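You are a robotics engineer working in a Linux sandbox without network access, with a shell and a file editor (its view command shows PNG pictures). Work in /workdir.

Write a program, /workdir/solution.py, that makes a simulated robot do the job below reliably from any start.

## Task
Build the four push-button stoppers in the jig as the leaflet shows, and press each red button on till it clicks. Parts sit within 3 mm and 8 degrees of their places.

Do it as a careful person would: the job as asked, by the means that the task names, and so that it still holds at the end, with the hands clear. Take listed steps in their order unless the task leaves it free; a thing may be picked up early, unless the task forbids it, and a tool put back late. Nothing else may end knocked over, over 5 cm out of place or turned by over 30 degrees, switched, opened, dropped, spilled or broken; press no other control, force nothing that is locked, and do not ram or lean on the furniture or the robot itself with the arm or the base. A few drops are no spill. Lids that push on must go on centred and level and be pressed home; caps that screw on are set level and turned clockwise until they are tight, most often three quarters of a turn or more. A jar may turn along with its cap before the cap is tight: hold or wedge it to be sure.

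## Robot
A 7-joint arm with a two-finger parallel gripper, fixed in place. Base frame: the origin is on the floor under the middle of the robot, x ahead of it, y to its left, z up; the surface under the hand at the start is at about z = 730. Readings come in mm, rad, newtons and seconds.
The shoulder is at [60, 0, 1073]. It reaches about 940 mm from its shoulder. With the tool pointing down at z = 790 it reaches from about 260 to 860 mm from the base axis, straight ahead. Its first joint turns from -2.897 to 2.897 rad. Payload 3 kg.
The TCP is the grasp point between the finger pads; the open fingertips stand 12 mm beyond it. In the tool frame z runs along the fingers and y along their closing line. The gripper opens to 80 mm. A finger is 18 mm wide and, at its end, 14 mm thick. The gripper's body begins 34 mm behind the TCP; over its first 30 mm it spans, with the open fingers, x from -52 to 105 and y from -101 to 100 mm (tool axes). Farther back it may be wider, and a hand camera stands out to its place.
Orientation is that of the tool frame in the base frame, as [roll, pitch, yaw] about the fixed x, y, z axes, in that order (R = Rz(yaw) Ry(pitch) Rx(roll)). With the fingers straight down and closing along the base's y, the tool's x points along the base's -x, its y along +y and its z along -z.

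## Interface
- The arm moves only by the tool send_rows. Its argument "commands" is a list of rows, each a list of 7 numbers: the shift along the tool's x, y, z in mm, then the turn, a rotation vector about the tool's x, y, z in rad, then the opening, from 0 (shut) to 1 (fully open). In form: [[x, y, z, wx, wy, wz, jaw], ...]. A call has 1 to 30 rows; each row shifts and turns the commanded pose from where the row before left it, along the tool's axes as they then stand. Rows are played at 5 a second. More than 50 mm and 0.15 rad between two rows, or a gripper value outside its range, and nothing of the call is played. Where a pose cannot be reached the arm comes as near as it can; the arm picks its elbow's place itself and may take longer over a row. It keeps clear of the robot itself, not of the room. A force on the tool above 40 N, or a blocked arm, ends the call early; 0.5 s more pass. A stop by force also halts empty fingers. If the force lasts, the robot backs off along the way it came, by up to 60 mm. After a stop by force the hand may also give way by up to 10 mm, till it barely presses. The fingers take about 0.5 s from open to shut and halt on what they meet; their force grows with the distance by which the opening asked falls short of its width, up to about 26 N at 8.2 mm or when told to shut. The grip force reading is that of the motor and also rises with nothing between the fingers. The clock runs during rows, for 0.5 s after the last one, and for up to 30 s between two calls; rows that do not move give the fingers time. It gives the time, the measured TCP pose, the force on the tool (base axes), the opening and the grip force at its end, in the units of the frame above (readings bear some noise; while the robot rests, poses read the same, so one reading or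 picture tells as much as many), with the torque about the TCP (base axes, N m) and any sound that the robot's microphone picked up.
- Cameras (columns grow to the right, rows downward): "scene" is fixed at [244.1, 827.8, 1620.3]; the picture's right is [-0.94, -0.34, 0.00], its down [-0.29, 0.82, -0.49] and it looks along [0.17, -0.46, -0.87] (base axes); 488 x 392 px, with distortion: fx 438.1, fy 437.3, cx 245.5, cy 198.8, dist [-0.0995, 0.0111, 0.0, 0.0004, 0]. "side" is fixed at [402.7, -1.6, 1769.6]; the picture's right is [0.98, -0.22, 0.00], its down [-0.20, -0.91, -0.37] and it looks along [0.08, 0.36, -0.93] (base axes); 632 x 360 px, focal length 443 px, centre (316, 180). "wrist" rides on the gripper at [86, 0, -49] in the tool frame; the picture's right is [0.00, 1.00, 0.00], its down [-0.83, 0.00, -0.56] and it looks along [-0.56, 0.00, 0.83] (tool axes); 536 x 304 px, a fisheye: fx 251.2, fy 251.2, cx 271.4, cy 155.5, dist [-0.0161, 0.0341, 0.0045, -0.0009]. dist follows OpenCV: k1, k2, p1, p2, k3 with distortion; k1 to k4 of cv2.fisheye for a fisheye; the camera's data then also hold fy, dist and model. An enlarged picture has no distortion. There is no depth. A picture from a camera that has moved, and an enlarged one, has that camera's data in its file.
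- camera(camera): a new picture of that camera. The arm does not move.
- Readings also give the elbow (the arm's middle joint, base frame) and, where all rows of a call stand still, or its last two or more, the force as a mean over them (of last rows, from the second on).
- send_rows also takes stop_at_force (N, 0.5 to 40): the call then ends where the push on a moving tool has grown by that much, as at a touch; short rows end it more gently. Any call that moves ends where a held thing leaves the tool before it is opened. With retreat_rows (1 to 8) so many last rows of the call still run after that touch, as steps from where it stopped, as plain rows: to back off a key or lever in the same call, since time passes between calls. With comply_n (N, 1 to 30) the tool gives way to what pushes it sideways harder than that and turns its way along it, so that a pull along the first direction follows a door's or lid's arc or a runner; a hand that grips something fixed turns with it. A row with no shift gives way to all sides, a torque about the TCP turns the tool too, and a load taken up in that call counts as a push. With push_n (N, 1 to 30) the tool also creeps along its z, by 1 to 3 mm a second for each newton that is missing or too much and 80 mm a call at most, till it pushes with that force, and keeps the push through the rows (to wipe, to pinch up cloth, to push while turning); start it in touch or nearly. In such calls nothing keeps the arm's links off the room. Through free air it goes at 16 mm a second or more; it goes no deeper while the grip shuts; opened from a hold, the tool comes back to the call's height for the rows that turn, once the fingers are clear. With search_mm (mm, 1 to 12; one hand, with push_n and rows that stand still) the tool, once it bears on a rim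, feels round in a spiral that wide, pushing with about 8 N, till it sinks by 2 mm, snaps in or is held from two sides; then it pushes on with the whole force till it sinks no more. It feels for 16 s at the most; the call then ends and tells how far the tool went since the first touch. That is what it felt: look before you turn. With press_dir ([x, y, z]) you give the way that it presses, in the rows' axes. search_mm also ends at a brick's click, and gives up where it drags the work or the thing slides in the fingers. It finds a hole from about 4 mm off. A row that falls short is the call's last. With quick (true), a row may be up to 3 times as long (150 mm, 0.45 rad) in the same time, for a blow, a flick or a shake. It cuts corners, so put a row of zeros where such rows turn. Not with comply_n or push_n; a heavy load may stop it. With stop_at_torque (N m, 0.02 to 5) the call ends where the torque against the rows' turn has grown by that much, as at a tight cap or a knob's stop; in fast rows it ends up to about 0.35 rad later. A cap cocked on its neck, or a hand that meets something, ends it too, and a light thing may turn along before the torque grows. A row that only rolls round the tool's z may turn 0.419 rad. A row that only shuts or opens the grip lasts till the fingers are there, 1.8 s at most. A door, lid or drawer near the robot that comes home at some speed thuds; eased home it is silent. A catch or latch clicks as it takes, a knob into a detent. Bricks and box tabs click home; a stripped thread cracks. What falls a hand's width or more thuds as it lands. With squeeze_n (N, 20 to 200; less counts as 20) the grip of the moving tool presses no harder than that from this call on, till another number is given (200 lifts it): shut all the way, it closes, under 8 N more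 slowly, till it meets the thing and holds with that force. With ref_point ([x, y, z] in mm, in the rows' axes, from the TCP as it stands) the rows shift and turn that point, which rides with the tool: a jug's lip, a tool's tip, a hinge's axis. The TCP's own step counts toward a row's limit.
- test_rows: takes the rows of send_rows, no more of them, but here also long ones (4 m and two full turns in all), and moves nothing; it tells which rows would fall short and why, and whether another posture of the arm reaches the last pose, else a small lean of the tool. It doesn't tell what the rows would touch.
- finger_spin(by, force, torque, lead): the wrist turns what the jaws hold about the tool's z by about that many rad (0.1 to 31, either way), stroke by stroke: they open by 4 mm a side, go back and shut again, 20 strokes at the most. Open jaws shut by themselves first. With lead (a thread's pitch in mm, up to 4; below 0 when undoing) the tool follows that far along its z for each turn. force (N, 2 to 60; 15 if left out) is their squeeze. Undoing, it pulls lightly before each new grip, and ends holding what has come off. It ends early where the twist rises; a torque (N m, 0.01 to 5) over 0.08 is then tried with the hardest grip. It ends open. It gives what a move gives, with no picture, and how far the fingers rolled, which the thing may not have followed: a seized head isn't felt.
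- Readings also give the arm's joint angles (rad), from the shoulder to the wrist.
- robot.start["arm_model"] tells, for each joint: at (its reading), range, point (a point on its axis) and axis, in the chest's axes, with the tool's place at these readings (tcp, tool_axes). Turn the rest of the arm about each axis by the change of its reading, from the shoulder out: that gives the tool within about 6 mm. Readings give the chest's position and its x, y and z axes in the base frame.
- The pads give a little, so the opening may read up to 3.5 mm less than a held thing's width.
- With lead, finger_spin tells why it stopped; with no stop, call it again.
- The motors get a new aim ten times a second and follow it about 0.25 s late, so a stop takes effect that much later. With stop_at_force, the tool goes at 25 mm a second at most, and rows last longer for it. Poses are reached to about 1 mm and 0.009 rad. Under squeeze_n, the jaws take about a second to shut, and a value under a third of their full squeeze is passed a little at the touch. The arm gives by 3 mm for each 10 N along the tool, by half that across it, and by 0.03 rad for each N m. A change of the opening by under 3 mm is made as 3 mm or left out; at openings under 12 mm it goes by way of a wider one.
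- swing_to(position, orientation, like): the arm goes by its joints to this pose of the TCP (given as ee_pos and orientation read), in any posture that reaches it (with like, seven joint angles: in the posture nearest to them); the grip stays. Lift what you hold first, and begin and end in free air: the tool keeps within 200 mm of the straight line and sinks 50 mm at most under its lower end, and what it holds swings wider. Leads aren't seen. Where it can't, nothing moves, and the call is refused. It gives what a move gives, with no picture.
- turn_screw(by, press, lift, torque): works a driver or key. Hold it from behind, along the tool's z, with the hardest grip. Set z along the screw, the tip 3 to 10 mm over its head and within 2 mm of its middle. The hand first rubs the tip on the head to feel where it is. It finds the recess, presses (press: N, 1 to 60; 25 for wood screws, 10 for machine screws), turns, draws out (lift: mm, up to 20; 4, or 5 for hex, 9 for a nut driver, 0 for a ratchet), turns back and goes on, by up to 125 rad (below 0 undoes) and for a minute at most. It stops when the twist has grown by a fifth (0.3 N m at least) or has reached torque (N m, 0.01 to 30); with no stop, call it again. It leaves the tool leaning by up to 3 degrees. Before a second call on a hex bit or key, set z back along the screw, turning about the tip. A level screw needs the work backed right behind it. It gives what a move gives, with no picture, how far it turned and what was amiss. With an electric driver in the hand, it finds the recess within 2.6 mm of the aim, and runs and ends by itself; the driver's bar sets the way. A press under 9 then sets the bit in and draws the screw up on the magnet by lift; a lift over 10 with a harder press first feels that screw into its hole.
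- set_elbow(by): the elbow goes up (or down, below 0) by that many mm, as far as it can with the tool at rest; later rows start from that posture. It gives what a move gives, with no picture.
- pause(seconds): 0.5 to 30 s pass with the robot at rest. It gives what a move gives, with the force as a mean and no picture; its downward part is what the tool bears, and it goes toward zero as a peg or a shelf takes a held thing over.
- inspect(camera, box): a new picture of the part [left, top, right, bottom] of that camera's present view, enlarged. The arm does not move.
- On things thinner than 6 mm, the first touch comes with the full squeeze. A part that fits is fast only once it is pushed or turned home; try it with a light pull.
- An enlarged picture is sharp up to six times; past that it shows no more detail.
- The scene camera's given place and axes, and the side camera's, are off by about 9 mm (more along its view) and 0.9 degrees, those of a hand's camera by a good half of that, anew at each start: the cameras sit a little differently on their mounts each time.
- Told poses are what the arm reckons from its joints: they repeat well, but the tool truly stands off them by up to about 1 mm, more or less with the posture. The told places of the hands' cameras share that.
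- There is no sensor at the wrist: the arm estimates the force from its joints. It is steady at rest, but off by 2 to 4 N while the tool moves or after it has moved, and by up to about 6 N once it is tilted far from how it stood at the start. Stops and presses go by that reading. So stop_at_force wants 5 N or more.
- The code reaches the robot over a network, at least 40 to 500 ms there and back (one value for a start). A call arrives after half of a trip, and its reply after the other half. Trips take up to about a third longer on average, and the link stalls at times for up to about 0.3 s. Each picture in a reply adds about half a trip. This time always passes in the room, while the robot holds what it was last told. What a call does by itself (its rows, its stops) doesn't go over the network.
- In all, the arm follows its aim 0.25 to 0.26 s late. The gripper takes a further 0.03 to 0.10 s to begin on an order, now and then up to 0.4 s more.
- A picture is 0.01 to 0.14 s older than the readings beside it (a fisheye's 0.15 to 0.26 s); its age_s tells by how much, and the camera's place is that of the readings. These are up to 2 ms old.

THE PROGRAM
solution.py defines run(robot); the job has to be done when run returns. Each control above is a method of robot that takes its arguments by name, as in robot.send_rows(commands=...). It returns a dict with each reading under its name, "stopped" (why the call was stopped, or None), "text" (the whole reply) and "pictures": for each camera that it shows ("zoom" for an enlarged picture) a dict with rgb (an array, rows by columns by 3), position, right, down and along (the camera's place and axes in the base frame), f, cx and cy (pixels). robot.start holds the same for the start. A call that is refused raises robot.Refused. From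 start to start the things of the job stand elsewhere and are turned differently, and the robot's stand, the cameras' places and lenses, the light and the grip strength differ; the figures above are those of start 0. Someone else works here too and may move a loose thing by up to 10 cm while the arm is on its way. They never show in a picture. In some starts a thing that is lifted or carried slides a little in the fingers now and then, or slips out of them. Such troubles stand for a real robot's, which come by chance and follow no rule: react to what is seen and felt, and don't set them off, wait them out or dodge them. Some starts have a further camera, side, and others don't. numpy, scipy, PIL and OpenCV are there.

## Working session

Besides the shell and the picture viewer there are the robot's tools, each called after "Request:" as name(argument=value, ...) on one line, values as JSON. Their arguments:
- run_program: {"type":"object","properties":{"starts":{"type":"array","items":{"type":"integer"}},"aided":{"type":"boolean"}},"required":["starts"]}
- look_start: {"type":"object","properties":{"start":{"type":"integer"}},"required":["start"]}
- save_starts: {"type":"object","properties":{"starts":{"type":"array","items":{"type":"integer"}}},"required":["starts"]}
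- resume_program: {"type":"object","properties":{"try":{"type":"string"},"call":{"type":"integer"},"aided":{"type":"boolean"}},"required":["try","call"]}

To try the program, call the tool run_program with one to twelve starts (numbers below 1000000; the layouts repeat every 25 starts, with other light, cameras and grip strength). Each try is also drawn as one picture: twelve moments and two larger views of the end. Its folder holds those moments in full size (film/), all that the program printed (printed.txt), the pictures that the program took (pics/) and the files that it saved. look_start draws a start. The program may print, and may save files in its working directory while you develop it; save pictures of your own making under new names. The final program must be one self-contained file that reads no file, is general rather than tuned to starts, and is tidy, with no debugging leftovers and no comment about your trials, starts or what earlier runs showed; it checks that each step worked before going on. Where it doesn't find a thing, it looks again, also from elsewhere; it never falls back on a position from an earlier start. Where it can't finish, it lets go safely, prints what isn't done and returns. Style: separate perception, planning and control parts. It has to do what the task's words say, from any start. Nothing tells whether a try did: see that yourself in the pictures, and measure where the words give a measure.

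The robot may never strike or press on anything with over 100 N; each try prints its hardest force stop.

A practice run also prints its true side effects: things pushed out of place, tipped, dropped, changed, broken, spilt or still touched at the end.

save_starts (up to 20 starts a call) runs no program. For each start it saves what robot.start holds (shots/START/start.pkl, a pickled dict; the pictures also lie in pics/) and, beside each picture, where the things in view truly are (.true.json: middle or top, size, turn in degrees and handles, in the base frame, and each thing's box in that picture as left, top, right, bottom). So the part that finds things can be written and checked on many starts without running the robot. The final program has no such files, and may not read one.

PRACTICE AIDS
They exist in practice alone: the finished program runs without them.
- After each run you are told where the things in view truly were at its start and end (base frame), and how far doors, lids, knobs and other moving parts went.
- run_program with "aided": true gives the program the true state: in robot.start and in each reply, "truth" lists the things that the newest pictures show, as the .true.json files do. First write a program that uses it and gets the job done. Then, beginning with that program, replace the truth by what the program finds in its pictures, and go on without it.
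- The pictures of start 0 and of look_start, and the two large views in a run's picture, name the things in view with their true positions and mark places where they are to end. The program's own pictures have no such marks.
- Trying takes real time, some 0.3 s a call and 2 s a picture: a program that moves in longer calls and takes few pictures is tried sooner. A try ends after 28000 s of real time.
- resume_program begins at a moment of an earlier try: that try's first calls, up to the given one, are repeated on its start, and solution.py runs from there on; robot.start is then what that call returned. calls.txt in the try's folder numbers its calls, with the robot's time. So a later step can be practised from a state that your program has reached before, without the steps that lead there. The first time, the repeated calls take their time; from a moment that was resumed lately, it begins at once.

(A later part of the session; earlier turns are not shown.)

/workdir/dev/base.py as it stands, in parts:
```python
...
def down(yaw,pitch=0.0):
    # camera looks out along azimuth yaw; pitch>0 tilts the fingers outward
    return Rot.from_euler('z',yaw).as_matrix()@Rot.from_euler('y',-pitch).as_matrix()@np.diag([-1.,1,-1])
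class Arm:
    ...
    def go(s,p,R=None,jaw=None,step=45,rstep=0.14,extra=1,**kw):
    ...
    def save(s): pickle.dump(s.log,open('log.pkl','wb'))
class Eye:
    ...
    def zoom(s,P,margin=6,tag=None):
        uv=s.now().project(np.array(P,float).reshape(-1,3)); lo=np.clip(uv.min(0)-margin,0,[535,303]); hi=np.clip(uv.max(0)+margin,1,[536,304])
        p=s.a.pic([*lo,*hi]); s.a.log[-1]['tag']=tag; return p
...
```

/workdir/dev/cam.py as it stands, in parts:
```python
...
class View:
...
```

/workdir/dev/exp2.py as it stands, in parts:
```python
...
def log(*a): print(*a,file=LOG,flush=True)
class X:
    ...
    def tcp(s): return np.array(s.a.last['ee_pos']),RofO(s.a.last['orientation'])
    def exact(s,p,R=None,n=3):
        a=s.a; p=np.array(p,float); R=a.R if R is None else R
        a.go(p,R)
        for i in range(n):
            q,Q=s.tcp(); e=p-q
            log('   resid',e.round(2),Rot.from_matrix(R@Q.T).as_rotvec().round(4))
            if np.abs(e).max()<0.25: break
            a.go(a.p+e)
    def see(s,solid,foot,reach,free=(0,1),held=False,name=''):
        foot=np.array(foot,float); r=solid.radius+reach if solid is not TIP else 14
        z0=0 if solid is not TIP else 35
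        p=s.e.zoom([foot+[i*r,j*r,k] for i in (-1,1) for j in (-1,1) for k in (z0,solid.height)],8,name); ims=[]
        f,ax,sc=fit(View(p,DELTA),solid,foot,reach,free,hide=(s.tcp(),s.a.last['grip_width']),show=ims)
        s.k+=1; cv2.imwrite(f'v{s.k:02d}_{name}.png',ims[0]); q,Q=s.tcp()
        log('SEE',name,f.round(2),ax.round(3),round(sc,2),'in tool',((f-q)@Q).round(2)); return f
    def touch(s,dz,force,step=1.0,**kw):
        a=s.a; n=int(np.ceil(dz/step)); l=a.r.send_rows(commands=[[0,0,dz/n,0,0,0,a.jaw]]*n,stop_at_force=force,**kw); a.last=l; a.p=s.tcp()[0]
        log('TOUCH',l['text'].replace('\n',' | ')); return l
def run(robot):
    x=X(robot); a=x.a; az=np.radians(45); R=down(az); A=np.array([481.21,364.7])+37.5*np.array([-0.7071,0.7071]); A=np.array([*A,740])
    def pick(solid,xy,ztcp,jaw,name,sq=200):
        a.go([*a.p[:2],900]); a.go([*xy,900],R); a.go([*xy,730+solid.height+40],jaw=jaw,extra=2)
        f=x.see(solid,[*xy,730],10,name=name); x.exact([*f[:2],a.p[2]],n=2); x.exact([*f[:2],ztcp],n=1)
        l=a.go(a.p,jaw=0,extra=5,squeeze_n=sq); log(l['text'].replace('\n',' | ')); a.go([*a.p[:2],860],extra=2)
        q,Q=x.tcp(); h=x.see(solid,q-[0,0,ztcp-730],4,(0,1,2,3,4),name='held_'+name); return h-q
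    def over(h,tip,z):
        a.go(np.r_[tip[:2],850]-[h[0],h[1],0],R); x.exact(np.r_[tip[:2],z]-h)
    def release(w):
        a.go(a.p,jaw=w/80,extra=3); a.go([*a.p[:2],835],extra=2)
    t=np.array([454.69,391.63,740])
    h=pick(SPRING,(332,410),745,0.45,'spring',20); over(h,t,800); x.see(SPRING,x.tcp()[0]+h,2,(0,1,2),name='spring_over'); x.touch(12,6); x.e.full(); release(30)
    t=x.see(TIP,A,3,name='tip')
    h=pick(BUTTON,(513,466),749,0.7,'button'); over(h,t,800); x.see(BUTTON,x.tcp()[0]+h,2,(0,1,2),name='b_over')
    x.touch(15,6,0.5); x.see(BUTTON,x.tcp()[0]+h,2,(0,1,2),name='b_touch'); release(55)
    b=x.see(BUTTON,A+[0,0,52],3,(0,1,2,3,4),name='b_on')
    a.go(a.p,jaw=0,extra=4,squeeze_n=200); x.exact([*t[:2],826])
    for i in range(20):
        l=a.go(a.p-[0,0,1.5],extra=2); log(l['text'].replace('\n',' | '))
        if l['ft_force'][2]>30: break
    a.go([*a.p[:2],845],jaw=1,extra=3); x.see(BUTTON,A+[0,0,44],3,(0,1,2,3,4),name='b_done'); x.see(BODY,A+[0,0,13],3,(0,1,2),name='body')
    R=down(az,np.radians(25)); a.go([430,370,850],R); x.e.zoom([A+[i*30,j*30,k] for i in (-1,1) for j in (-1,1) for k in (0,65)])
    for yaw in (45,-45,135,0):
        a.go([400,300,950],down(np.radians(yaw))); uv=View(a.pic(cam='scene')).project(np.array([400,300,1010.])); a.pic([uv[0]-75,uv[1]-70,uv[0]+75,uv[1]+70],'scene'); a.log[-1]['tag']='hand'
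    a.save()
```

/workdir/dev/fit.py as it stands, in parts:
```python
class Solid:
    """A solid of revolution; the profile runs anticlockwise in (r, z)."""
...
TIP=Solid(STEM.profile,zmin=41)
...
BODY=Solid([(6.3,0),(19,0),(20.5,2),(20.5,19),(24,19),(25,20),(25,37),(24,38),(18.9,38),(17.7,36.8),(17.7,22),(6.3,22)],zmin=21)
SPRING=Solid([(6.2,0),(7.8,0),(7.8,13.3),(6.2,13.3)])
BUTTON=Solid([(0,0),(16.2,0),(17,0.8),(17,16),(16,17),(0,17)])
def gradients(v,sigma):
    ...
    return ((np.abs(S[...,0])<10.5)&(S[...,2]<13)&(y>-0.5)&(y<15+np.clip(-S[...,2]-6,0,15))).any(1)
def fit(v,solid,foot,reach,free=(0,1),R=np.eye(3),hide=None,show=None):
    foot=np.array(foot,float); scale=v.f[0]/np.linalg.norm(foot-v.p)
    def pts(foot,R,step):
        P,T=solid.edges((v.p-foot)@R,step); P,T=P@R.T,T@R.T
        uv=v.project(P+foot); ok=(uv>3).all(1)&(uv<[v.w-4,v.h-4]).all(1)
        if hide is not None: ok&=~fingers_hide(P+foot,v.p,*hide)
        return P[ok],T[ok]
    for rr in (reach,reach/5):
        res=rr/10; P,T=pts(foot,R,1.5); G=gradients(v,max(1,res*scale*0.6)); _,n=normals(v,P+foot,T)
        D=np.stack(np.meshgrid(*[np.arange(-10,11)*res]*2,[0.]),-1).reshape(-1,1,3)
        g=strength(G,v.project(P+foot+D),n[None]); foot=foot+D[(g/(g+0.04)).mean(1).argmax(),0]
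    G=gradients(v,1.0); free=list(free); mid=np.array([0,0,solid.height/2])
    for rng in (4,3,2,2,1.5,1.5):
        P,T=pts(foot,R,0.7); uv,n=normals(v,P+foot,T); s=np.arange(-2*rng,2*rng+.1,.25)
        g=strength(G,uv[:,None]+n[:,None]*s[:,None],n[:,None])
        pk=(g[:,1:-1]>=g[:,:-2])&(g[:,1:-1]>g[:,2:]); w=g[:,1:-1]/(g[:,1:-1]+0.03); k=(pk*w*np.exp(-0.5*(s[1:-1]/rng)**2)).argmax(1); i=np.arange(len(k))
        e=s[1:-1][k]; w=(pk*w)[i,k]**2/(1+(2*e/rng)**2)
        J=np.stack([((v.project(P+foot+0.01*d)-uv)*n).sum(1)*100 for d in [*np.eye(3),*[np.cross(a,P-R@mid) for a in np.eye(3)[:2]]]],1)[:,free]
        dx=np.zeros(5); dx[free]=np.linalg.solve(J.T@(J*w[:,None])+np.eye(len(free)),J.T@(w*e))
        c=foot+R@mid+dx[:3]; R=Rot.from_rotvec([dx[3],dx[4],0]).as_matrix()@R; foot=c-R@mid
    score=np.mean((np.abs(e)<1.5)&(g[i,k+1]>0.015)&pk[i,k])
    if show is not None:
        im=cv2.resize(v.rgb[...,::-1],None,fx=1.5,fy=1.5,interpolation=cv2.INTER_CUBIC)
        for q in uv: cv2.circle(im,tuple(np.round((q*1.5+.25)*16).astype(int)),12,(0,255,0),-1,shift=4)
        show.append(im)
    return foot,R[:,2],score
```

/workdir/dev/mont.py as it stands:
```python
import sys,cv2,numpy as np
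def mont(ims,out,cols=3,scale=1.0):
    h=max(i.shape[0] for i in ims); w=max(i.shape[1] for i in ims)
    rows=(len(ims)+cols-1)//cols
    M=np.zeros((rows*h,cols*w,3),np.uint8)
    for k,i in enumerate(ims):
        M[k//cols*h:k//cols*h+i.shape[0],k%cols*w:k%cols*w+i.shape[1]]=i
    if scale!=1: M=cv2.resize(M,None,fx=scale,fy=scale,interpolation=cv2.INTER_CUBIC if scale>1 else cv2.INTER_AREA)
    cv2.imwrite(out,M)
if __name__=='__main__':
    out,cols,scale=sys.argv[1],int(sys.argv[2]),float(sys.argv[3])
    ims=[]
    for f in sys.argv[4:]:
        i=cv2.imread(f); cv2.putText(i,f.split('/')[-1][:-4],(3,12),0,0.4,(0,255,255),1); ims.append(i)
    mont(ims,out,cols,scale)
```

View /tmp/a.png

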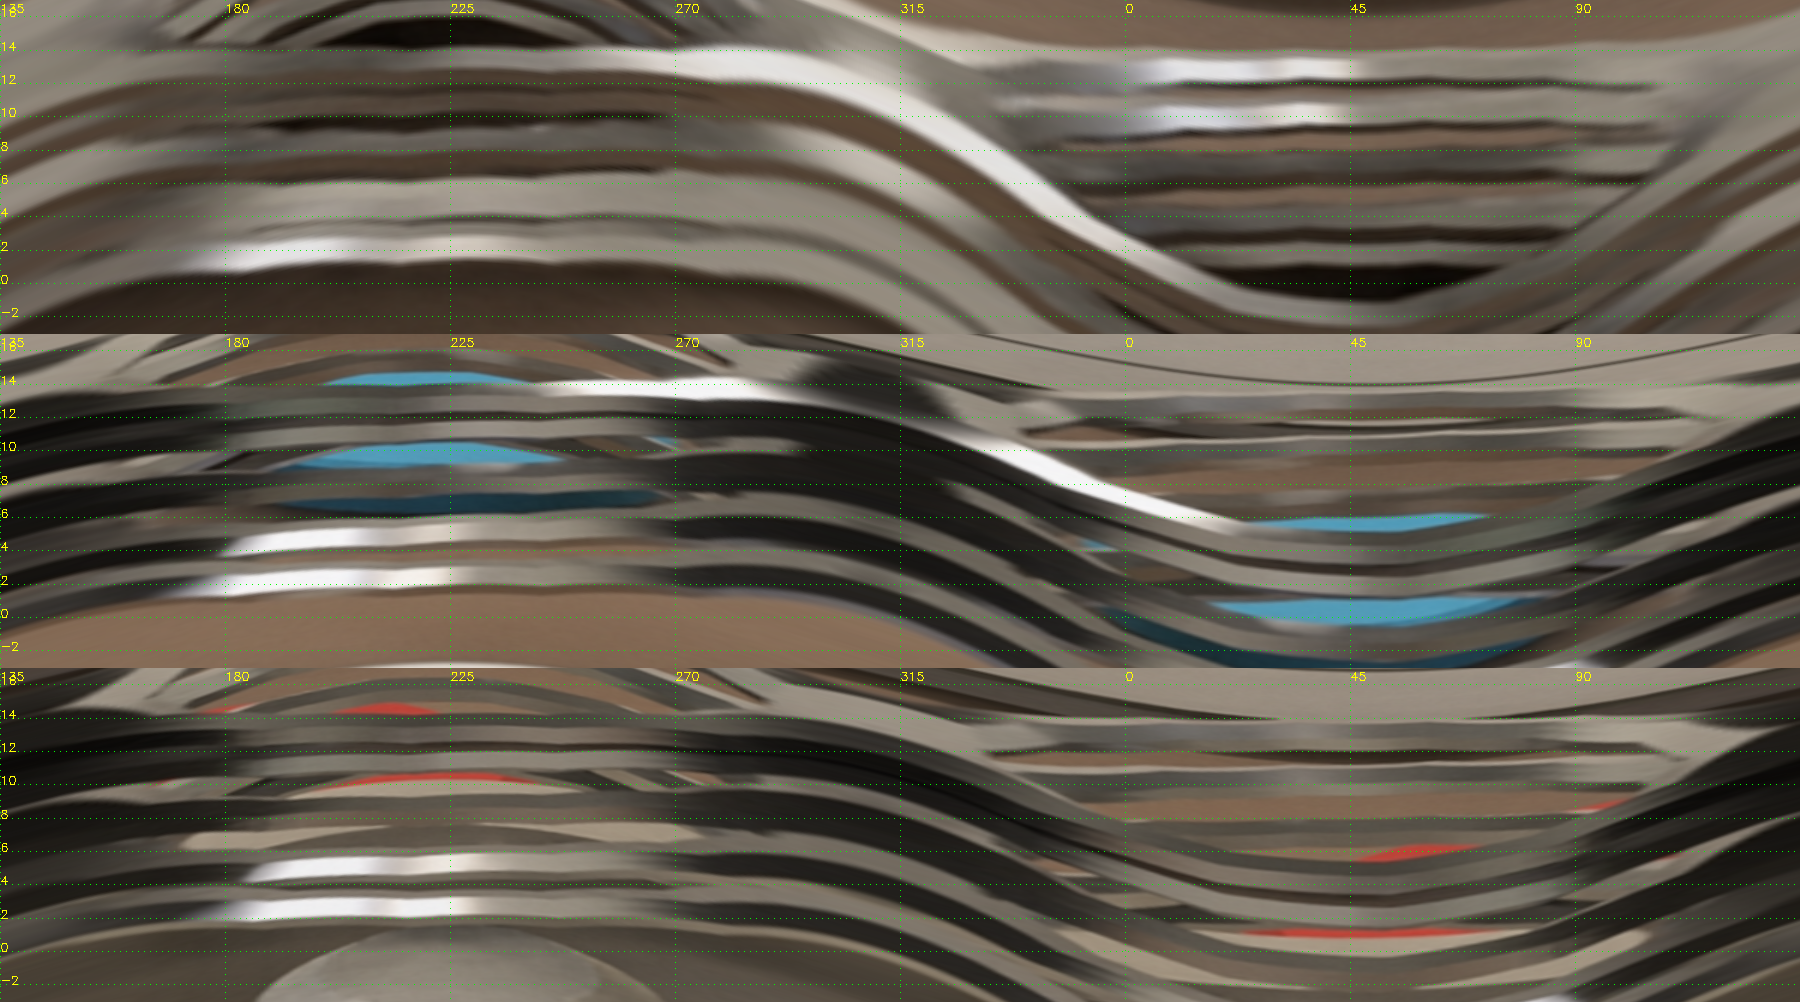

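```bash
cd /workdir; python3 - <<'E'
s=open('dev/fit.py').read()
s=s.replace("SPRING=Solid([(6.2,0),(7.8,0),(7.8,13.3),(6.2,13.3)])",'''class Helix:
    radius,height=8.0,13.6
    def __init__(s,phase): s.phase=phase
    def edges(s,eye,step=1.0):
        t=np.arange(0,5,step/40); a=2*np.pi*t+s.phase
        z=6.8+np.sign(t-2.5)*np.interp(abs(t-2.5),[0,.25,.75,1.25,1.75,2.25,2.5],[0,.8,2.35,3.8,5.15,5.8,6.0])
        C=np.stack([7*np.cos(a),7*np.sin(a),z],1); T=np.gradient(C,axis=0); T/=np.linalg.norm(T,axis=1,keepdims=True)
        d=eye-C; d/=np.linalg.norm(d,axis=1,keepdims=True); n=np.cross(T,d); n/=np.linalg.norm(n,axis=1,keepdims=True)
        P=np.vstack([C+0.72*n,C-0.72*n]); T=np.vstack([T,T]); d=np.vstack([d,d])
        D=C[None]-P[:,None]; al=(D*d[:,None]).sum(-1); off=np.linalg.norm(D-al[...,None]*d[:,None],axis=-1)
        ok=~((al>1.5)&(off<0.7)).any(1)
        return P[ok],T[ok]
SPRING=Helix(0)''').replace("BUTTON=Solid([(0,0),(16.2,0),(17,0.8),(17,16),(16,17),(0,17)])","BUTTON=Solid([(0,0),(16.2,0),(17,0.8),(17,15.5),(15.4,17),(0,17)])")
s=s.replace("def fit(v,","def fit1(v,")+'''
def fit(v,solid,*a,show=None,**k):
    if solid is not SPRING: return fit1(v,solid,*a,show=show,**k)
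    out=[]
    for ph in np.arange(8)*np.pi/4:
        im=[]; out.append((fit1(v,Helix(ph),*a,show=im,**k),im,ph))
    b=max(out,key=lambda o:o[0][2])
    if 'VERB' in globals(): print([(round(np.degrees(o[2])),round(o[0][2],2),o[0][0].round(1).tolist()) for o in out])
    if show is not None: show+=b[1]
    return b[0]
'''
open('dev/fit.py','w').write(s)
E
cat > /tmp/m.py <<'E'
import sys; sys.path.insert(0,'dev')
from cam import *; from mont import mont
import pickle,time
exec(open('dev/fit.py').read()); VERB=1
DELTA=np.array([0.74,-3.84,-7.74,*np.radians([0.08,0.05,-0.87])])
L=pickle.load(open('runs/008_start0/log.pkl','rb')); T={}
for l in L: T.setdefault(l.get('tag'),[]).append(l)
ims=[]
for k,S,z in (('spring',SPRING,0),('held_spring',SPRING,15),('spring_over',SPRING,15),('button',BUTTON,0),('held_button',BUTTON,19),('b_over',BUTTON,19)):
    l=T[k][0]; v=View(l['pic'],DELTA); q=np.array(l['ee']); Q=Rot.from_euler('xyz',l['o']).as_matrix()
    c=q+Q@[0,0,z] if z else [q[0],q[1],730]
    for fr in ((0,1),(0,1,2)):
        f,a,s=fit(v,S,c,4,fr,hide=((q,Q),l['w']),show=ims if len(fr)==2 else None); print(k,f.round(2),((f-q)@Q).round(2),round(s,2))
mont([i[130:730,100:700] for i in ims[:3]],'/tmp/a.png',3,1)
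E
python3 /tmp/m.py | cut -c1-330
```

```text
[(0, np.float64(0.63), [331.2, 408.9, 730.0]), (45, np.float64(0.61), [331.5, 409.1, 730.0]), (90, np.float64(0.62), [331.3, 408.9, 730.0]), (135, np.float64(0.64), [331.6, 409.2, 730.0]), (180, np.float64(0.57), [332.2, 409.5, 730.0]), (225, np.float64(0.68), [332.1, 409.6, 730.0]), (270, np.float64(0.66), [332.2, 409.9, 730.0]
spring [332.08 409.61 730.  ] [ 1.06 -0.56 53.4 ] 0.68
[(0, np.float64(0.68), [330.5, 408.2, 731.1]), (45, np.float64(0.68), [330.4, 408.1, 731.6]), (90, np.float64(0.61), [331.4, 409.0, 729.9]), (135, np.float64(0.65), [331.3, 408.9, 730.4]), (180, np.float64(0.61), [331.4, 408.7, 731.2]), (225, np.float64(0.72), [331.1, 408.8, 731.4]), (270, np.float64(0.72), [331.0, 408.7, 731.9]
spring [330.97 408.68 731.93] [ 2.49 -0.43 51.46] 0.72
[(0, np.float64(0.45), [333.3, 410.6, 844.7]), (45, np.float64(0.5), [334.2, 411.0, 844.7]), (90, np.float64(0.5), [334.5, 411.4, 844.7]), (135, np.float64(0.47), [333.2, 410.7, 844.7]), (180, np.float64(0.42), [332.7, 411.4, 844.7]), (225, np.float64(0.49), [332.2, 409.7, 844.7]), (270, np.float64(0.61), [332.6, 410.1, 844.7]),
held_spring [332.59 410.09 844.7 ] [-0.04 -0.36 15.  ] 0.61
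[(0, np.float64(0.46), [332.7, 410.1, 845.2]), (45, np.float64(0.5), [334.1, 411.0, 844.7]), (90, np.float64(0.51), [334.1, 411.0, 845.1]), (135, np.float64(0.46), [333.2, 410.8, 844.6]), (180, np.float64(0.42), [332.5, 411.2, 844.8]), (225, np.float64(0.54), [331.6, 409.1, 845.2]), (270, np.float64(0.65), [331.8, 409.3, 845.4])
held_spring [331.82 409.3  845.41] [ 1.07 -0.37 14.28] 0.65
[(0, np.float64(0.41), [457.9, 394.8, 800.3]), (45, np.float64(0.47), [458.0, 394.8, 800.3]), (90, np.float64(0.44), [458.2, 395.2, 800.3]), (135, np.float64(0.43), [458.7, 395.3, 800.3]), (180, np.float64(0.49), [456.7, 393.4, 800.3]), (225, np.float64(0.49), [457.5, 393.8, 800.3]), (270, np.float64(0.52), [457.6, 394.3, 800.3]
spring_over [457.61 394.34 800.3 ] [-0.44 -0.7  15.  ] 0.52
[(0, np.float64(0.41), [457.9, 394.8, 800.3]), (45, np.float64(0.47), [458.1, 395.0, 800.2]), (90, np.float64(0.45), [458.2, 395.2, 800.3]), (135, np.float64(0.43), [459.0, 395.6, 800.0]), (180, np.float64(0.51), [456.4, 393.1, 800.6]), (225, np.float64(0.47), [457.3, 393.6, 800.5]), (270, np.float64(0.63), [456.6, 393.3, 801.3]
spring_over [456.56 393.25 801.27] [ 1.07 -0.71 14.03] 0.63
button [513.15 465.97 730.  ] [-0.38  0.49 57.2 ] 0.87
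button [513.15 465.97 730.  ] [-0.38  0.49 57.2 ] 0.87
held_button [513.84 466.36 840.6 ] [-1.25 -0.91 19.  ] 0.53
held_button [514.21 466.76 840.26] [-1.79 -0.89 19.34] 0.59
b_over [452.56 391.04 801.2 ] [-0.27 -0.8  19.  ] 0.66
b_over [452.91 391.46 800.94] [-0.81 -0.76 19.26] 0.62
```

```bash
cd /workdir; cat > /tmp/m.py <<'E'
import sys; sys.path.insert(0,'dev')
from cam import *; from mont import mont
import pickle,time
exec(open('dev/fit.py').read())
DELTA=np.array([0.74,-3.84,-7.74,*np.radians([0.08,0.05,-0.87])])
L=pickle.load(open('runs/008_start0/log.pkl','rb')); T={}
for l in L: T.setdefault(l.get('tag'),[]).append(l)
ims=[]
for l in L:
    if l.get('tag') in (None,'hand'): continue
    v=View(l['pic']); q=np.array(l['ee']); Q=Rot.from_euler('xyz',l['o']).as_matrix(); print(l['tag'],((v.p-q)@Q).round(2),(v.R[:,2]@Q).round(4))
for k,S,z in (('held_button',BUTTON,19),('b_over',BUTTON,19),('b_touch',BUTTON,19)):
    l=T[k][0]; v=View(l['pic'],DELTA); q=np.array(l['ee']); Q=Rot.from_euler('xyz',l['o']).as_matrix()
    c=q+Q@[0,0,z] if z else [q[0],q[1],730]
    for fr in ((0,1),(0,1,2),(0,1,2,3,4)):
        f,a,s=fit(v,S,c,4,fr,hide=((q,Q),l['w']),show=ims if len(fr)==3 else None); print(k,f.round(2),((f-q)@Q).round(2),(a@Q).round(3),round(s,2))
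mont([i[200:650,100:700] for i in ims[:3]],'/tmp/a.png',3,1)
E
python3 /tmp/m.py | cut -c1-330
```

```text
spring [ 8.594e+01  7.000e-02 -4.909e+01] [-0.5627 -0.001   0.8267]
held_spring [ 85.79   0.35 -48.79] [-0.5626 -0.0011  0.8267]
spring_over [ 85.86  -0.   -49.09] [-0.5626 -0.0013  0.8268]
tip [ 85.65   0.63 -48.49] [-0.5623 -0.0011  0.827 ]
button [ 85.86   0.56 -48.79] [-0.5622 -0.001   0.827 ]
held_button [ 85.94  -0.22 -49.09] [-0.5623 -0.0013  0.8269]
b_over [ 8.608e+01 -7.000e-02 -4.879e+01] [-0.5623 -0.0011  0.8269]
b_touch [ 85.72  -0.   -48.79] [-0.5619 -0.0014  0.8272]
b_on [ 85.51   0.21 -48.99] [-0.5619 -0.0014  0.8272]
b_done [ 85.7    0.09 -48.9 ] [-5.619e-01 -1.000e-04  8.272e-01]
body [ 85.7    0.09 -48.9 ] [-0.562  -0.      0.8272]
held_button [513.84 466.36 840.6 ] [-1.25 -0.91 19.  ] [-0.001  0.    -1.   ] 0.53
held_button [514.21 466.76 840.26] [-1.79 -0.89 19.34] [-0.001  0.    -1.   ] 0.59
held_button [514.62 467.14 839.94] [-2.36 -0.91 19.66] [ 0.014  0.008 -1.   ] 0.81
b_over [452.56 391.04 801.2 ] [-0.27 -0.8  19.  ] [-0.001  0.    -1.   ] 0.66
b_over [452.91 391.46 800.94] [-0.81 -0.76 19.26] [-0.001  0.    -1.   ] 0.62
b_over [453.41 391.98 800.59] [-1.52 -0.74 19.61] [ 0.01   0.001 -1.   ] 0.73
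b_touch [453.14 391.58 798.8 ] [-0.99 -0.76 19.  ] [-0.001  0.    -1.   ] 0.52
b_touch [453.25 391.7  798.67] [-1.15 -0.75 19.13] [-0.001  0.    -1.   ] 0.51
b_touch [453.74 392.29 798.22] [-1.91 -0.69 19.58] [ 0.025 -0.002 -1.   ] 0.71
```

View /tmp/a.png

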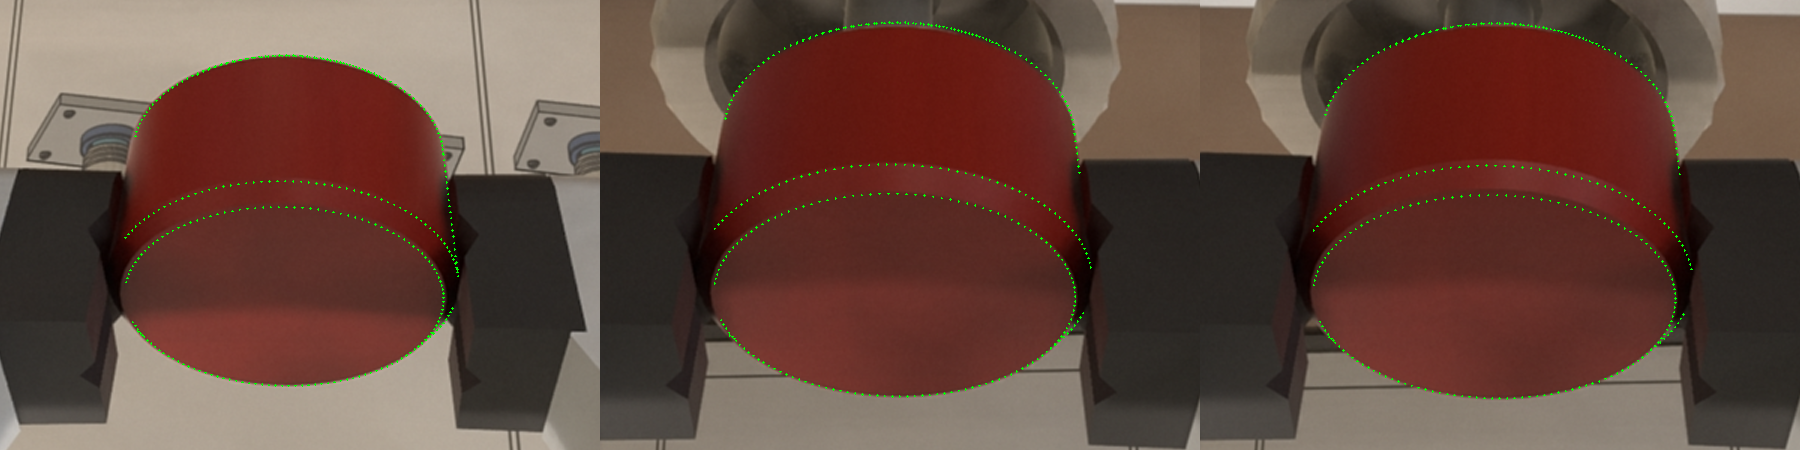

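```bash
cd /workdir; python3 - <<'E'
s=open('dev/exp2.py').read()
s=s.replace("4,(0,1,2,3,4),name='held_'+name)","2,(0,1),name='held_'+name)").replace("2,(0,1,2),name='spring_over'","2,name='spring_over'").replace("2,(0,1,2),name='b_over'","2,name='b_over'")
s=s[:s.index("    for yaw in (45")]+"    a.save()\n"
s=s.replace("x.touch(12,6)","x.touch(14,6)").replace("x.touch(15,6,0.5)","x.touch(18,6,0.6)")
s=s.replace("    t=x.see(TIP,A,3,name='tip')\n    h=pick(BUTTON","    x.see(SPRING,A+[0,0,35],3,name='spring_in')\n    h=pick(BUTTON")
s=s.replace("x.exact([*t[:2],826])","x.exact([*t[:2],b[2]+17+12+2])")
open('dev/exp2.py','w').write(s)
s=open('dev/fit.py').read()
s=s.replace("(16.2,0),(17,0.8),(17,15.5)","(15.6,0),(17,1.4),(17,15.5)").replace("7*np.cos(a),7*np.sin(a)","7.1*np.cos(a),7.1*np.sin(a)")
open('dev/fit.py','w').write(s)
E
cat dev/cam.py dev/base.py dev/fit.py dev/exp2.py > solution.py
```

```text
(no output)
```

Request:
resume_program(try="006_start0", call=71)

```text
start 0: the program ran to its end; ended at 185 s after 64 calls; force stops 0; side effects: none; picture: runs/009_start0/film.png
truly, at the start (base frame, mm): valve stem middle [357.0, 590.0, 758.0], turned -42.0 degrees; valve seal middle [430.0, 669.0, 734.0], turned -120.0 degrees; cream stopper body middle [813.0, 130.0, 749.0], turned -165.0 degrees; button spring middle [258.0, 310.0, 737.0], turned -58.0 degrees; valve stem middle [296.0, 657.0, 758.0], turned 26.0 degrees; valve seal middle [459.0, 531.0, 734.0], turned -71.0 degrees; black stopper body middle [721.0, 66.0, 749.0], turned 72.0 degrees; button spring middle [664.0, 178.0, 737.0], turned -172.0 degrees; valve stem middle [444.0, 290.0, 758.0], turned 174.0 degrees; valve seal middle [198.0, 479.0, 734.0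], turned 156.0 degrees; black stopper body middle [632.0, 339.0, 749.0], turned 25.0 degrees; button spring middle [351.0, 342.0, 737.0], turned -41.0 degrees; valve stem middle [282.0, 424.0, 758.0], turned 54.0 degrees; valve seal middle [138.0, 543.0, 734.0], turned -73.0 degrees; cream stopper body middle [546.0, 62.0, 749.0], turned 38.0 degrees; button spring middle [464.0, 105.0, 737.0], turned 72.0 degrees
truly, at the end (base frame, mm): valve stem middle [357.0, 590.0, 758.0], turned -42.0 degrees; valve seal middle [430.0, 669.0, 734.0], turned -120.0 degrees; cream stopper body middle [813.0, 130.0, 749.0], turned -165.0 degrees; button spring middle [258.0, 310.0, 737.0], turned -58.0 degrees; valve stem middle [296.0, 657.0, 758.0], turned 26.0 degrees; valve seal middle [459.0, 531.0, 734.0], turned -71.0 degrees; black stopper body middle [721.0, 66.0, 749.0], turned 72.0 degrees; button spring middle [664.0, 178.0, 737.0], turned -172.0 degrees; valve stem middle [455.0, 391.0, 768.0], turned 175.0 degrees; valve seal middle [455.0, 391.0, 749.0], turned 156.0 degrees; black stopper body middle [632.0, 339.0, 749.0], turned 25.0 degrees; button spring middle [455.0, 392.0, 782.0], turned -42.0 degrees; valve stem middle [283.0, 424.0, 758.0], turned 54.0 degrees; valve seal middle [138.0, 543.0, 734.0], turned -73.0 degrees; cream stopper body middle [456.0, 392.0, 772.0], turned 38.0 degrees; push button middle [455.0, 392.0, 799.0], turned -64.0 degrees
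```

```bash
cd /workdir; d=$(ls -d runs/*_start0 | tail -1); echo $d; cat $d/printed.txt | tail; sed 's/| joint angles.*chest axes: [^|]*//; s/| orientation[^|]*//; s/| ft_force[^|]*| mean/| mean/; s/| torque[^|]*//' $d/log.txt | cut -c1-230 | grep -v "^go\|resid" ; python3 dev/mont.py /tmp/a.png 6 0.4 $d/v*.png
```

```text
runs/009_start0
SEE spring [332.09 409.86 730.  ] [0. 0. 1.] 0.7 in tool [ 0.66 -0.46 53.7 ]
clock: 116.2 | ee_pos: [331.8, 410.1, 745.0] | mean force: [-2.15, 0.44, -0.58] | grip_width: 15.7 | grip_force: 20.7 
SEE held_spring [332.79 409.61 845.  ] [0. 0. 1.] 0.6 in tool [-0.06 -0.63 15.  ]
SEE spring_over [454.72 391.92 799.8 ] [0. 0. 1.] 0.63 in tool [-0.42 -0.62 15.  ]
TOUCH clock: 128.7 | ee_pos: [454.6, 392.4, 803.2] | ft_force: [-0.5, 1.7, 5.4] | grip_width: 15.7 | grip_force: 20.5 
SEE spring_in [454.79 390.91 775.  ] [0. 0. 1.] 0.46 in tool [ 0.31 -1.22 57.9 ]
SEE button [513.39 465.8  730.  ] [0. 0. 1.] 0.94 in tool [-0.95 -0.8  54.9 ]
clock: 145.9 | ee_pos: [513.7, 466.0, 749.2] | mean force: [-1.83, 1.18, -0.26] | grip_width: 32.9 | grip_force: 26.2 
SEE held_button [514.43 464.82 839.  ] [0. 0. 1.] 0.9 in tool [-0.08 -0.7  19.  ]
SEE b_over [454.46 391.59 800.1 ] [0. 0. 1.] 0.91 in tool [-1.0e-02 -5.3e-01  1.9e+01]
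TOUCH clock: 157.1 | ee_pos: [454.8, 392.8, 809.2] | ft_force: [-0.5, 1.1, 2.3] | grip_width: 32.9 | grip_force: 26.1 | stopped in row 23: the force on the tool changed by as much as was asked; the commanded pose now lies on the r
SEE b_touch [454.99 392.11 790.41] [0. 0. 1.] 0.91 in tool [ 0.31 -0.61 18.79]
SEE b_on [454.87 392.03 790.52] [ 0.    -0.003  1.   ] 0.93 in tool [-0.38 -0.78 43.88]
clock: 168.1 | ee_pos: [454.6, 391.4, 819.8] | mean force: [-0.51, 0.04, 0.52] | grip_width: 0.0 | grip_force: 16.7 
clock: 169.3 | ee_pos: [454.6, 391.5, 819.7] | mean force: [-0.55, -0.13, 2.7] | grip_width: 0.0 | grip_force: 17.1 
clock: 170.6 | ee_pos: [454.8, 391.7, 819.6] | mean force: [-1.0, -0.64, 7.22] | grip_width: 0.0 | grip_force: 16.8 
clock: 171.9 | ee_pos: [455.3, 392.0, 819.3] | mean force: [-1.48, -1.34, 10.14] | grip_width: 0.0 | grip_force: 16.6 
clock: 173.1 | ee_pos: [455.2, 392.0, 819.2] | mean force: [-1.45, -1.83, 13.91] | grip_width: 0.0 | grip_force: 16.8 
clock: 174.4 | ee_pos: [455.3, 392.1, 819.2] | mean force: [-1.74, -2.29, 16.12] | grip_width: 0.0 | grip_force: 16.5 
clock: 175.7 | ee_pos: [455.5, 392.3, 819.1] | mean force: [-2.67, -3.35, 20.08] | grip_width: 0.0 | grip_force: 16.6 
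clock: 176.9 | ee_pos: [455.8, 392.4, 819.2] | mean force: [-3.35, -4.1, 22.88] | grip_width: 0.0 | grip_force: 16.5 
clock: 178.2 | ee_pos: [456.1, 392.5, 819.3] | mean force: [-3.78, -4.53, 25.03] | grip_width: 0.0 | grip_force: 16.4 
clock: 179.4 | ee_pos: [455.8, 392.3, 819.2] | mean force: [-3.94, -4.73, 28.93] | grip_width: 0.0 | grip_force: 16.5 
clock: 180.7 | ee_pos: [456.1, 392.3, 819.1] | mean force: [-6.3, -3.88, 32.94] | grip_width: 0.0 | grip_force: 16.2 
SEE b_done [457.05 392.8  784.6 ] [0.01  0.006 1.   ] 0.3 in tool [-2.7  -0.32 59.39]
SEE body [455.72 391.61 753.28] [0. 0. 1.] 0.44 in tool [-9.800e-01 -8.000e-02  9.072e+01]
```

View /tmp/a.png

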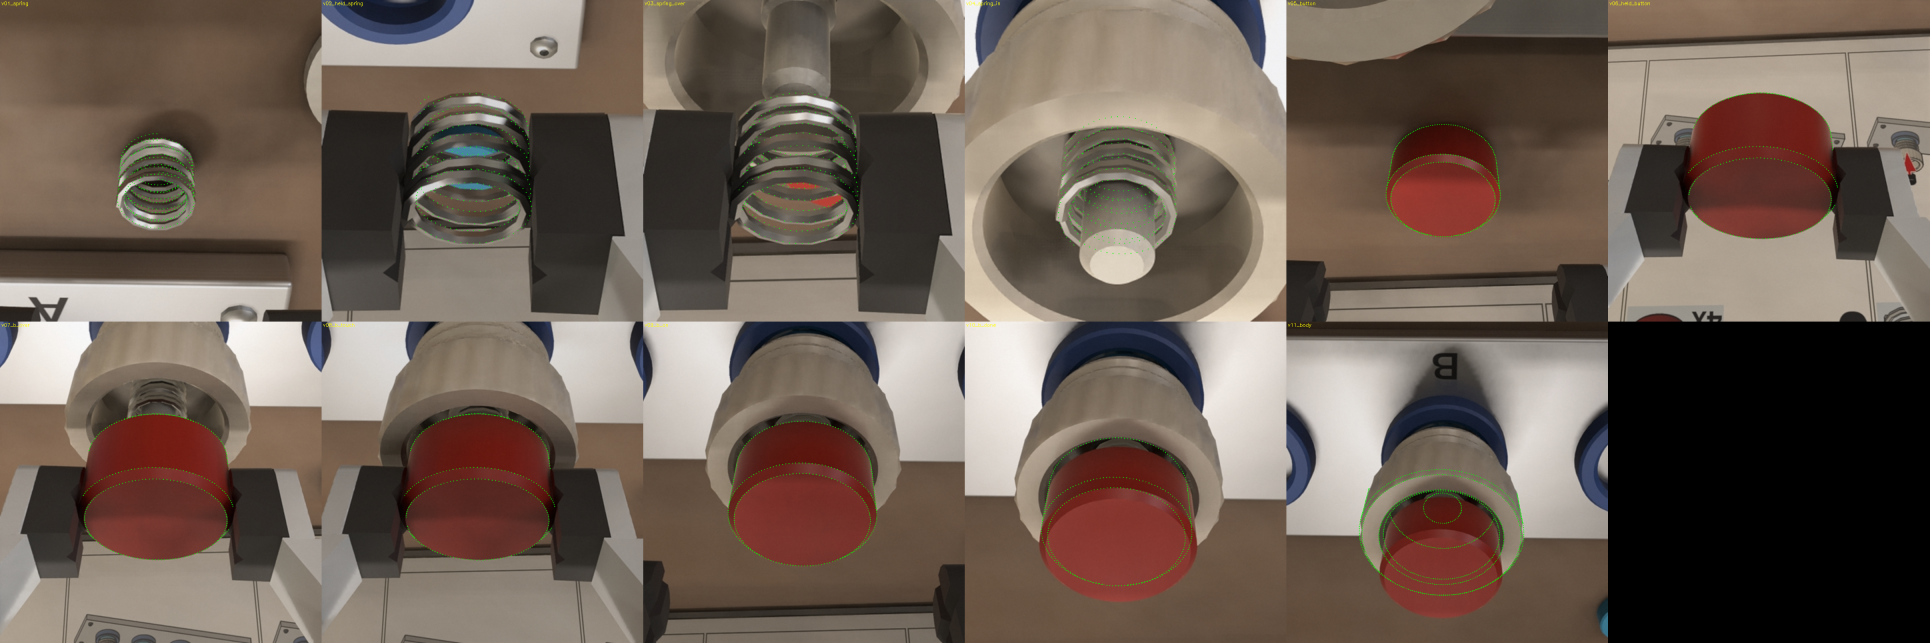

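```bash
cd /workdir; d=runs/009_start0; grep -i -o "sound.*\|.\{40\}click.*" $d/log.txt | cut -c1-300; grep TOUCH $d/log.txt | sed 's/.*chest axes//' ; grep -c . $d/log.txt; grep -n "^go" $d/log.txt | sed -n '28,40p' | cut -c1-150; cat $d/calls.txt | tail -32 | head -12
```

```text
: [[1.0, 0.0, 0.0001], [0.0, 1.0, 0.0001], [-0.0001, -0.0001, 1.0]]
: [[1.0, 0.0, 0.0], [0.0, 1.0, 0.0], [0.0, 0.0, 1.0]] | stopped in row 23: the force on the tool changed by as much as was asked; the commanded pose now lies on the row's line, as far along as the tool got
87
46:go [455.1 392.5 821.2] err [-1.03 -0.52 -2.1 ] [-0.0018  0.001  -0.0038] F [-1.3, 1.4, 1.3] w 32.9 25.7 None t 151.5
51:go [454.8 392.8 809.2] err [0. 0. 0.] [-0.0018  0.001  -0.0038] F [-0.5, 1.3, 1.1] w 54.9 0.0 None t 159.1
52:go [454.8 392.8 835. ] err [-0.7 -0.4 -0.6] [-0.0018  0.001  -0.0038] F [-0.7, 1.2, 1.7] w 54.9 0.0 None t 160.3
54:go [454.8 392.8 835. ] err [-0.7 -0.4 -0.7] [-0.0018  0.001  -0.0038] F [-0.7, 1.3, 1.8] w 0.0 16.9 None t 162.6
55:go [454.7 391.6 821.5] err [-1.09 -0.73 -0.52] [-0.0018  0.001  -0.0038] F [0.1, 1.8, 0.6] w 0.0 16.8 None t 163.7
57:go [455.8 392.4 822. ] err [-0.68 -0.66 -0.75] [-0.0018  0.001  -0.0038] F [0.2, 1.8, 0.6] w 0.0 16.0 None t 164.7
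59:go [455.4 392.3 822.3] err [-0.37 -0.29 -0.07] [-0.0018  0.001  -0.0038] F [-0.5, 1.3, 0.5] w 0.0 16.8 None t 165.8
61:go [455.1 391.9 821.6] err [-0.26 -0.22 -0.6 ] [-0.0018  0.001  -0.0038] F [-0.6, 0.3, -0.2] w 0.0 16.5 None t 166.8
62:go [455.1 391.9 820.1] err [-0.46 -0.52 -0.3 ] [-0.0018  0.001  -0.0038] F [-0.5, 0.0, 0.5] w 0.0 16.7 None t 168.1
64:go [455.1 391.9 818.6] err [-0.46 -0.42  1.1 ] [-0.0018  0.001  -0.0038] F [-0.4, 0.0, 2.9] w 0.0 17.1 None t 169.3
66:go [455.1 391.9 817.1] err [-0.26 -0.22  2.5 ] [-0.0018  0.001  -0.0038] F [-0.9, -0.6, 7.3] w 0.0 16.8 None t 170.6
68:go [455.1 391.9 815.6] err [0.24 0.08 3.7 ] [-0.0018  0.001  -0.0038] F [-1.5, -1.3, 10.1] w 0.0 16.6 None t 171.9
70:go [455.1 391.9 814.1] err [0.14 0.08 5.1 ] [-0.0004 -0.0004 -0.0038] F [-1.5, -1.8, 13.8] w 0.0 16.8 None t 173.1
104 147.6 s send_rows
105 147.7 s inspect
106 149.4 s send_rows
107 150.4 s send_rows
108 151.5 s send_rows
109 151.7 s inspect
110 157.1 s send_rows
111 157.2 s inspect
112 159.1 s send_rows
113 160.3 s send_rows
114 160.5 s inspect
115 162.6 s send_rows
```

```bash
cd /workdir; python3 - <<'E'
s=open('dev/exp2.py').read()
s=s[:s.index("    def pick(")]+'''
    a.jaw=0
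    def show(l): log('R',l['clock'],l['ee_pos'],l['ft_force'],l.get('mean force'),l['stopped'],[k for k in l if k not in a.r.start],l['text'].split('chest axes')[1].split('\\n')[1:]); a.last=l
    x.exact([454.6,391.6,821.5],R)
    for f in (10,20,25,30,30):
        show(robot.send_rows(commands=[[0,0,0,0,0,0,0]]*15,push_n=f))
    for i in range(6):
        show(robot.send_rows(commands=[[0,0,1,0,0,0,0]]+[[0,0,0,0,0,0,0]]*3))
    a.p=x.tcp()[0]
    a.go([*a.p[:2],845],extra=3); a.go(a.p,jaw=1,extra=3); x.see(BUTTON,A+[0,0,49],2,(0,1,2),name='b_done')
    R=down(az,np.radians(25)); a.go([400,340,840],R); x.e.zoom([A+[i*30,j*30,k] for i in (-1,1) for j in (-1,1) for k in (0,65)])
    a.go([440,330,950],down(az,np.radians(30))); 
    u=np.array([.7071,-.7071,0]); n=np.array([.7071,.7071,0]); c=np.array([481,365,0])
    x.e.zoom([c+u*i+n*200+[0,0,k] for i in (10,230) for k in (760,850)])
    a.save()
'''
open('dev/exp3.py','w').write(s)
E
cat dev/cam.py dev/base.py dev/fit.py dev/exp3.py > solution.py
```

```text
(no output)
```

Request:
resume_program(try="009_start0", call=115)

```text
start 0: the program ran to its end; ended at 201 s after 23 calls; force stops 1, the hardest at 41 N; side effects: none; picture: runs/010_start0/film.png
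truly, at the start (base frame, mm): valve stem middle [357.0, 590.0, 758.0], turned -42.0 degrees; valve seal middle [430.0, 669.0, 734.0], turned -120.0 degrees; cream stopper body middle [813.0, 130.0, 749.0], turned -165.0 degrees; button spring middle [258.0, 310.0, 737.0], turned -58.0 degrees; valve stem middle [296.0, 657.0, 758.0], turned 26.0 degrees; valve seal middle [459.0, 531.0, 734.0], turned -71.0 degrees; black stopper body middle [721.0, 66.0, 749.0], turned 72.0 degrees; button spring middle [664.0, 178.0, 737.0], turned -172.0 degrees; valve stem middle [444.0, 290.0, 758.0], turned 174.0 degrees; valve seal middle [198.0, 479.0, 734.0], turned 156.0 degrees; black stopper body middle [632.0, 339.0, 749.0], turned 25.0 degrees; button spring middle [351.0, 342.0, 737.0], turned -41.0 degrees; valve stem middle [282.0, 424.0, 758.0], turned 54.0 degrees; valve seal middle [138.0, 543.0, 734.0], turned -73.0 degrees; cream stopper body middle [546.0, 62.0, 749.0], turned 38.0 degrees; button spring middle [464.0, 105.0, 737.0], turned 72.0 degrees
truly, at the end (base frame, mm): valve stem middle [357.0, 590.0, 758.0], turned -42.0 degrees; valve seal middle [430.0, 669.0, 734.0], turned -120.0 degrees; cream stopper body middle [813.0, 130.0, 749.0], turned -165.0 degrees; button spring middle [258.0, 310.0, 737.0], turned -58.0 degrees; valve stem middle [296.0, 657.0, 758.0], turned 26.0 degrees; valve seal middle [459.0, 531.0, 734.0], turned -71.0 degrees; black stopper body middle [721.0, 66.0, 749.0], turned 72.0 degrees; button spring middle [664.0, 178.0, 737.0], turned -172.0 degrees; valve stem middle [455.0, 391.0, 768.0], turned 175.0 degrees; valve seal middle [455.0, 391.0, 749.0], turned 156.0 degrees; black stopper body middle [632.0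, 339.0, 749.0], turned 25.0 degrees; valve stem middle [283.0, 424.0, 758.0], turned 54.0 degrees; valve seal middle [138.0, 543.0, 734.0], turned -73.0 degrees; cream stopper body middle [455.0, 392.0, 772.0], turned 38.0 degrees; push button middle [455.0, 392.0, 799.0], turned -64.0 degrees; push button middle [693.0, 261.0, 739.0], turned 117.0 degrees
```

```bash
cd /workdir; d=$(ls -d runs/*_start0 | tail -1); echo $d; cat $d/printed.txt | tail; cut -c1-330 $d/log.txt | grep -v "^go\|resid" ; python3 dev/mont.py /tmp/a.png 3 1.15 $d/pics/*zoom.png
```

```text
runs/010_start0
R 170.7 [455.4, 392.4, 819.5] [-2.3, 1.3, 8.8] [-2.21, 0.71, 9.45] None [] []
R 174.4 [455.9, 392.7, 819.3] [-3.5, -1.6, 19.2] [-3.24, -1.68, 19.38] None [] []
R 178.1 [456.2, 393.1, 819.2] [-4.9, -2.8, 25.0] [-5.02, -2.96, 24.86] None [] []
R 181.7 [456.6, 393.3, 819.2] [-7.3, -3.0, 29.7] [-7.11, -3.05, 29.55] None [] []
R 185.4 [456.6, 393.3, 819.2] [-7.3, -3.0, 29.8] [-7.27, -3.0, 29.78] None [] []
R 186.8 [456.6, 393.3, 819.1] [-7.8, -3.2, 31.9] [-7.73, -3.2, 32.02] None [] []
R 188.3 [456.7, 393.3, 819.1] [-8.2, -3.6, 34.2] [-8.17, -3.54, 34.23] None [] []
R 189.8 [456.7, 393.4, 819.2] [-8.8, -4.0, 36.4] [-8.69, -4.08, 36.44] None [] []
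R 190.7 [458.2, 394.4, 819.6] [-2.7, 2.1, 2.7] None stopped in row 2: the force on the tool passed its limit at 41 N (the readings are from after the stop); the commanded pose is now the measured one ['stops so far', 'stopped in row 2'] ['stops so far: 1, the hardest at 41 N', 'stopped in row 2: the force on the tool passed its 
R 192.2 [458.1, 394.3, 819.5] [-3.3, 1.2, 6.5] [-3.18, 1.27, 6.42] None ['stops so far'] ['stops so far: 1, the hardest at 41 N']
R 193.6 [457.9, 394.3, 819.4] [-2.9, 1.2, 8.4] [-2.92, 1.13, 8.4] None ['stops so far'] ['stops so far: 1, the hardest at 41 N']
SEE b_done [455.48 391.76 790.85] [0. 0. 1.] 0.95 in tool [ 2.760e+00 -4.000e-02  5.114e+01]
```

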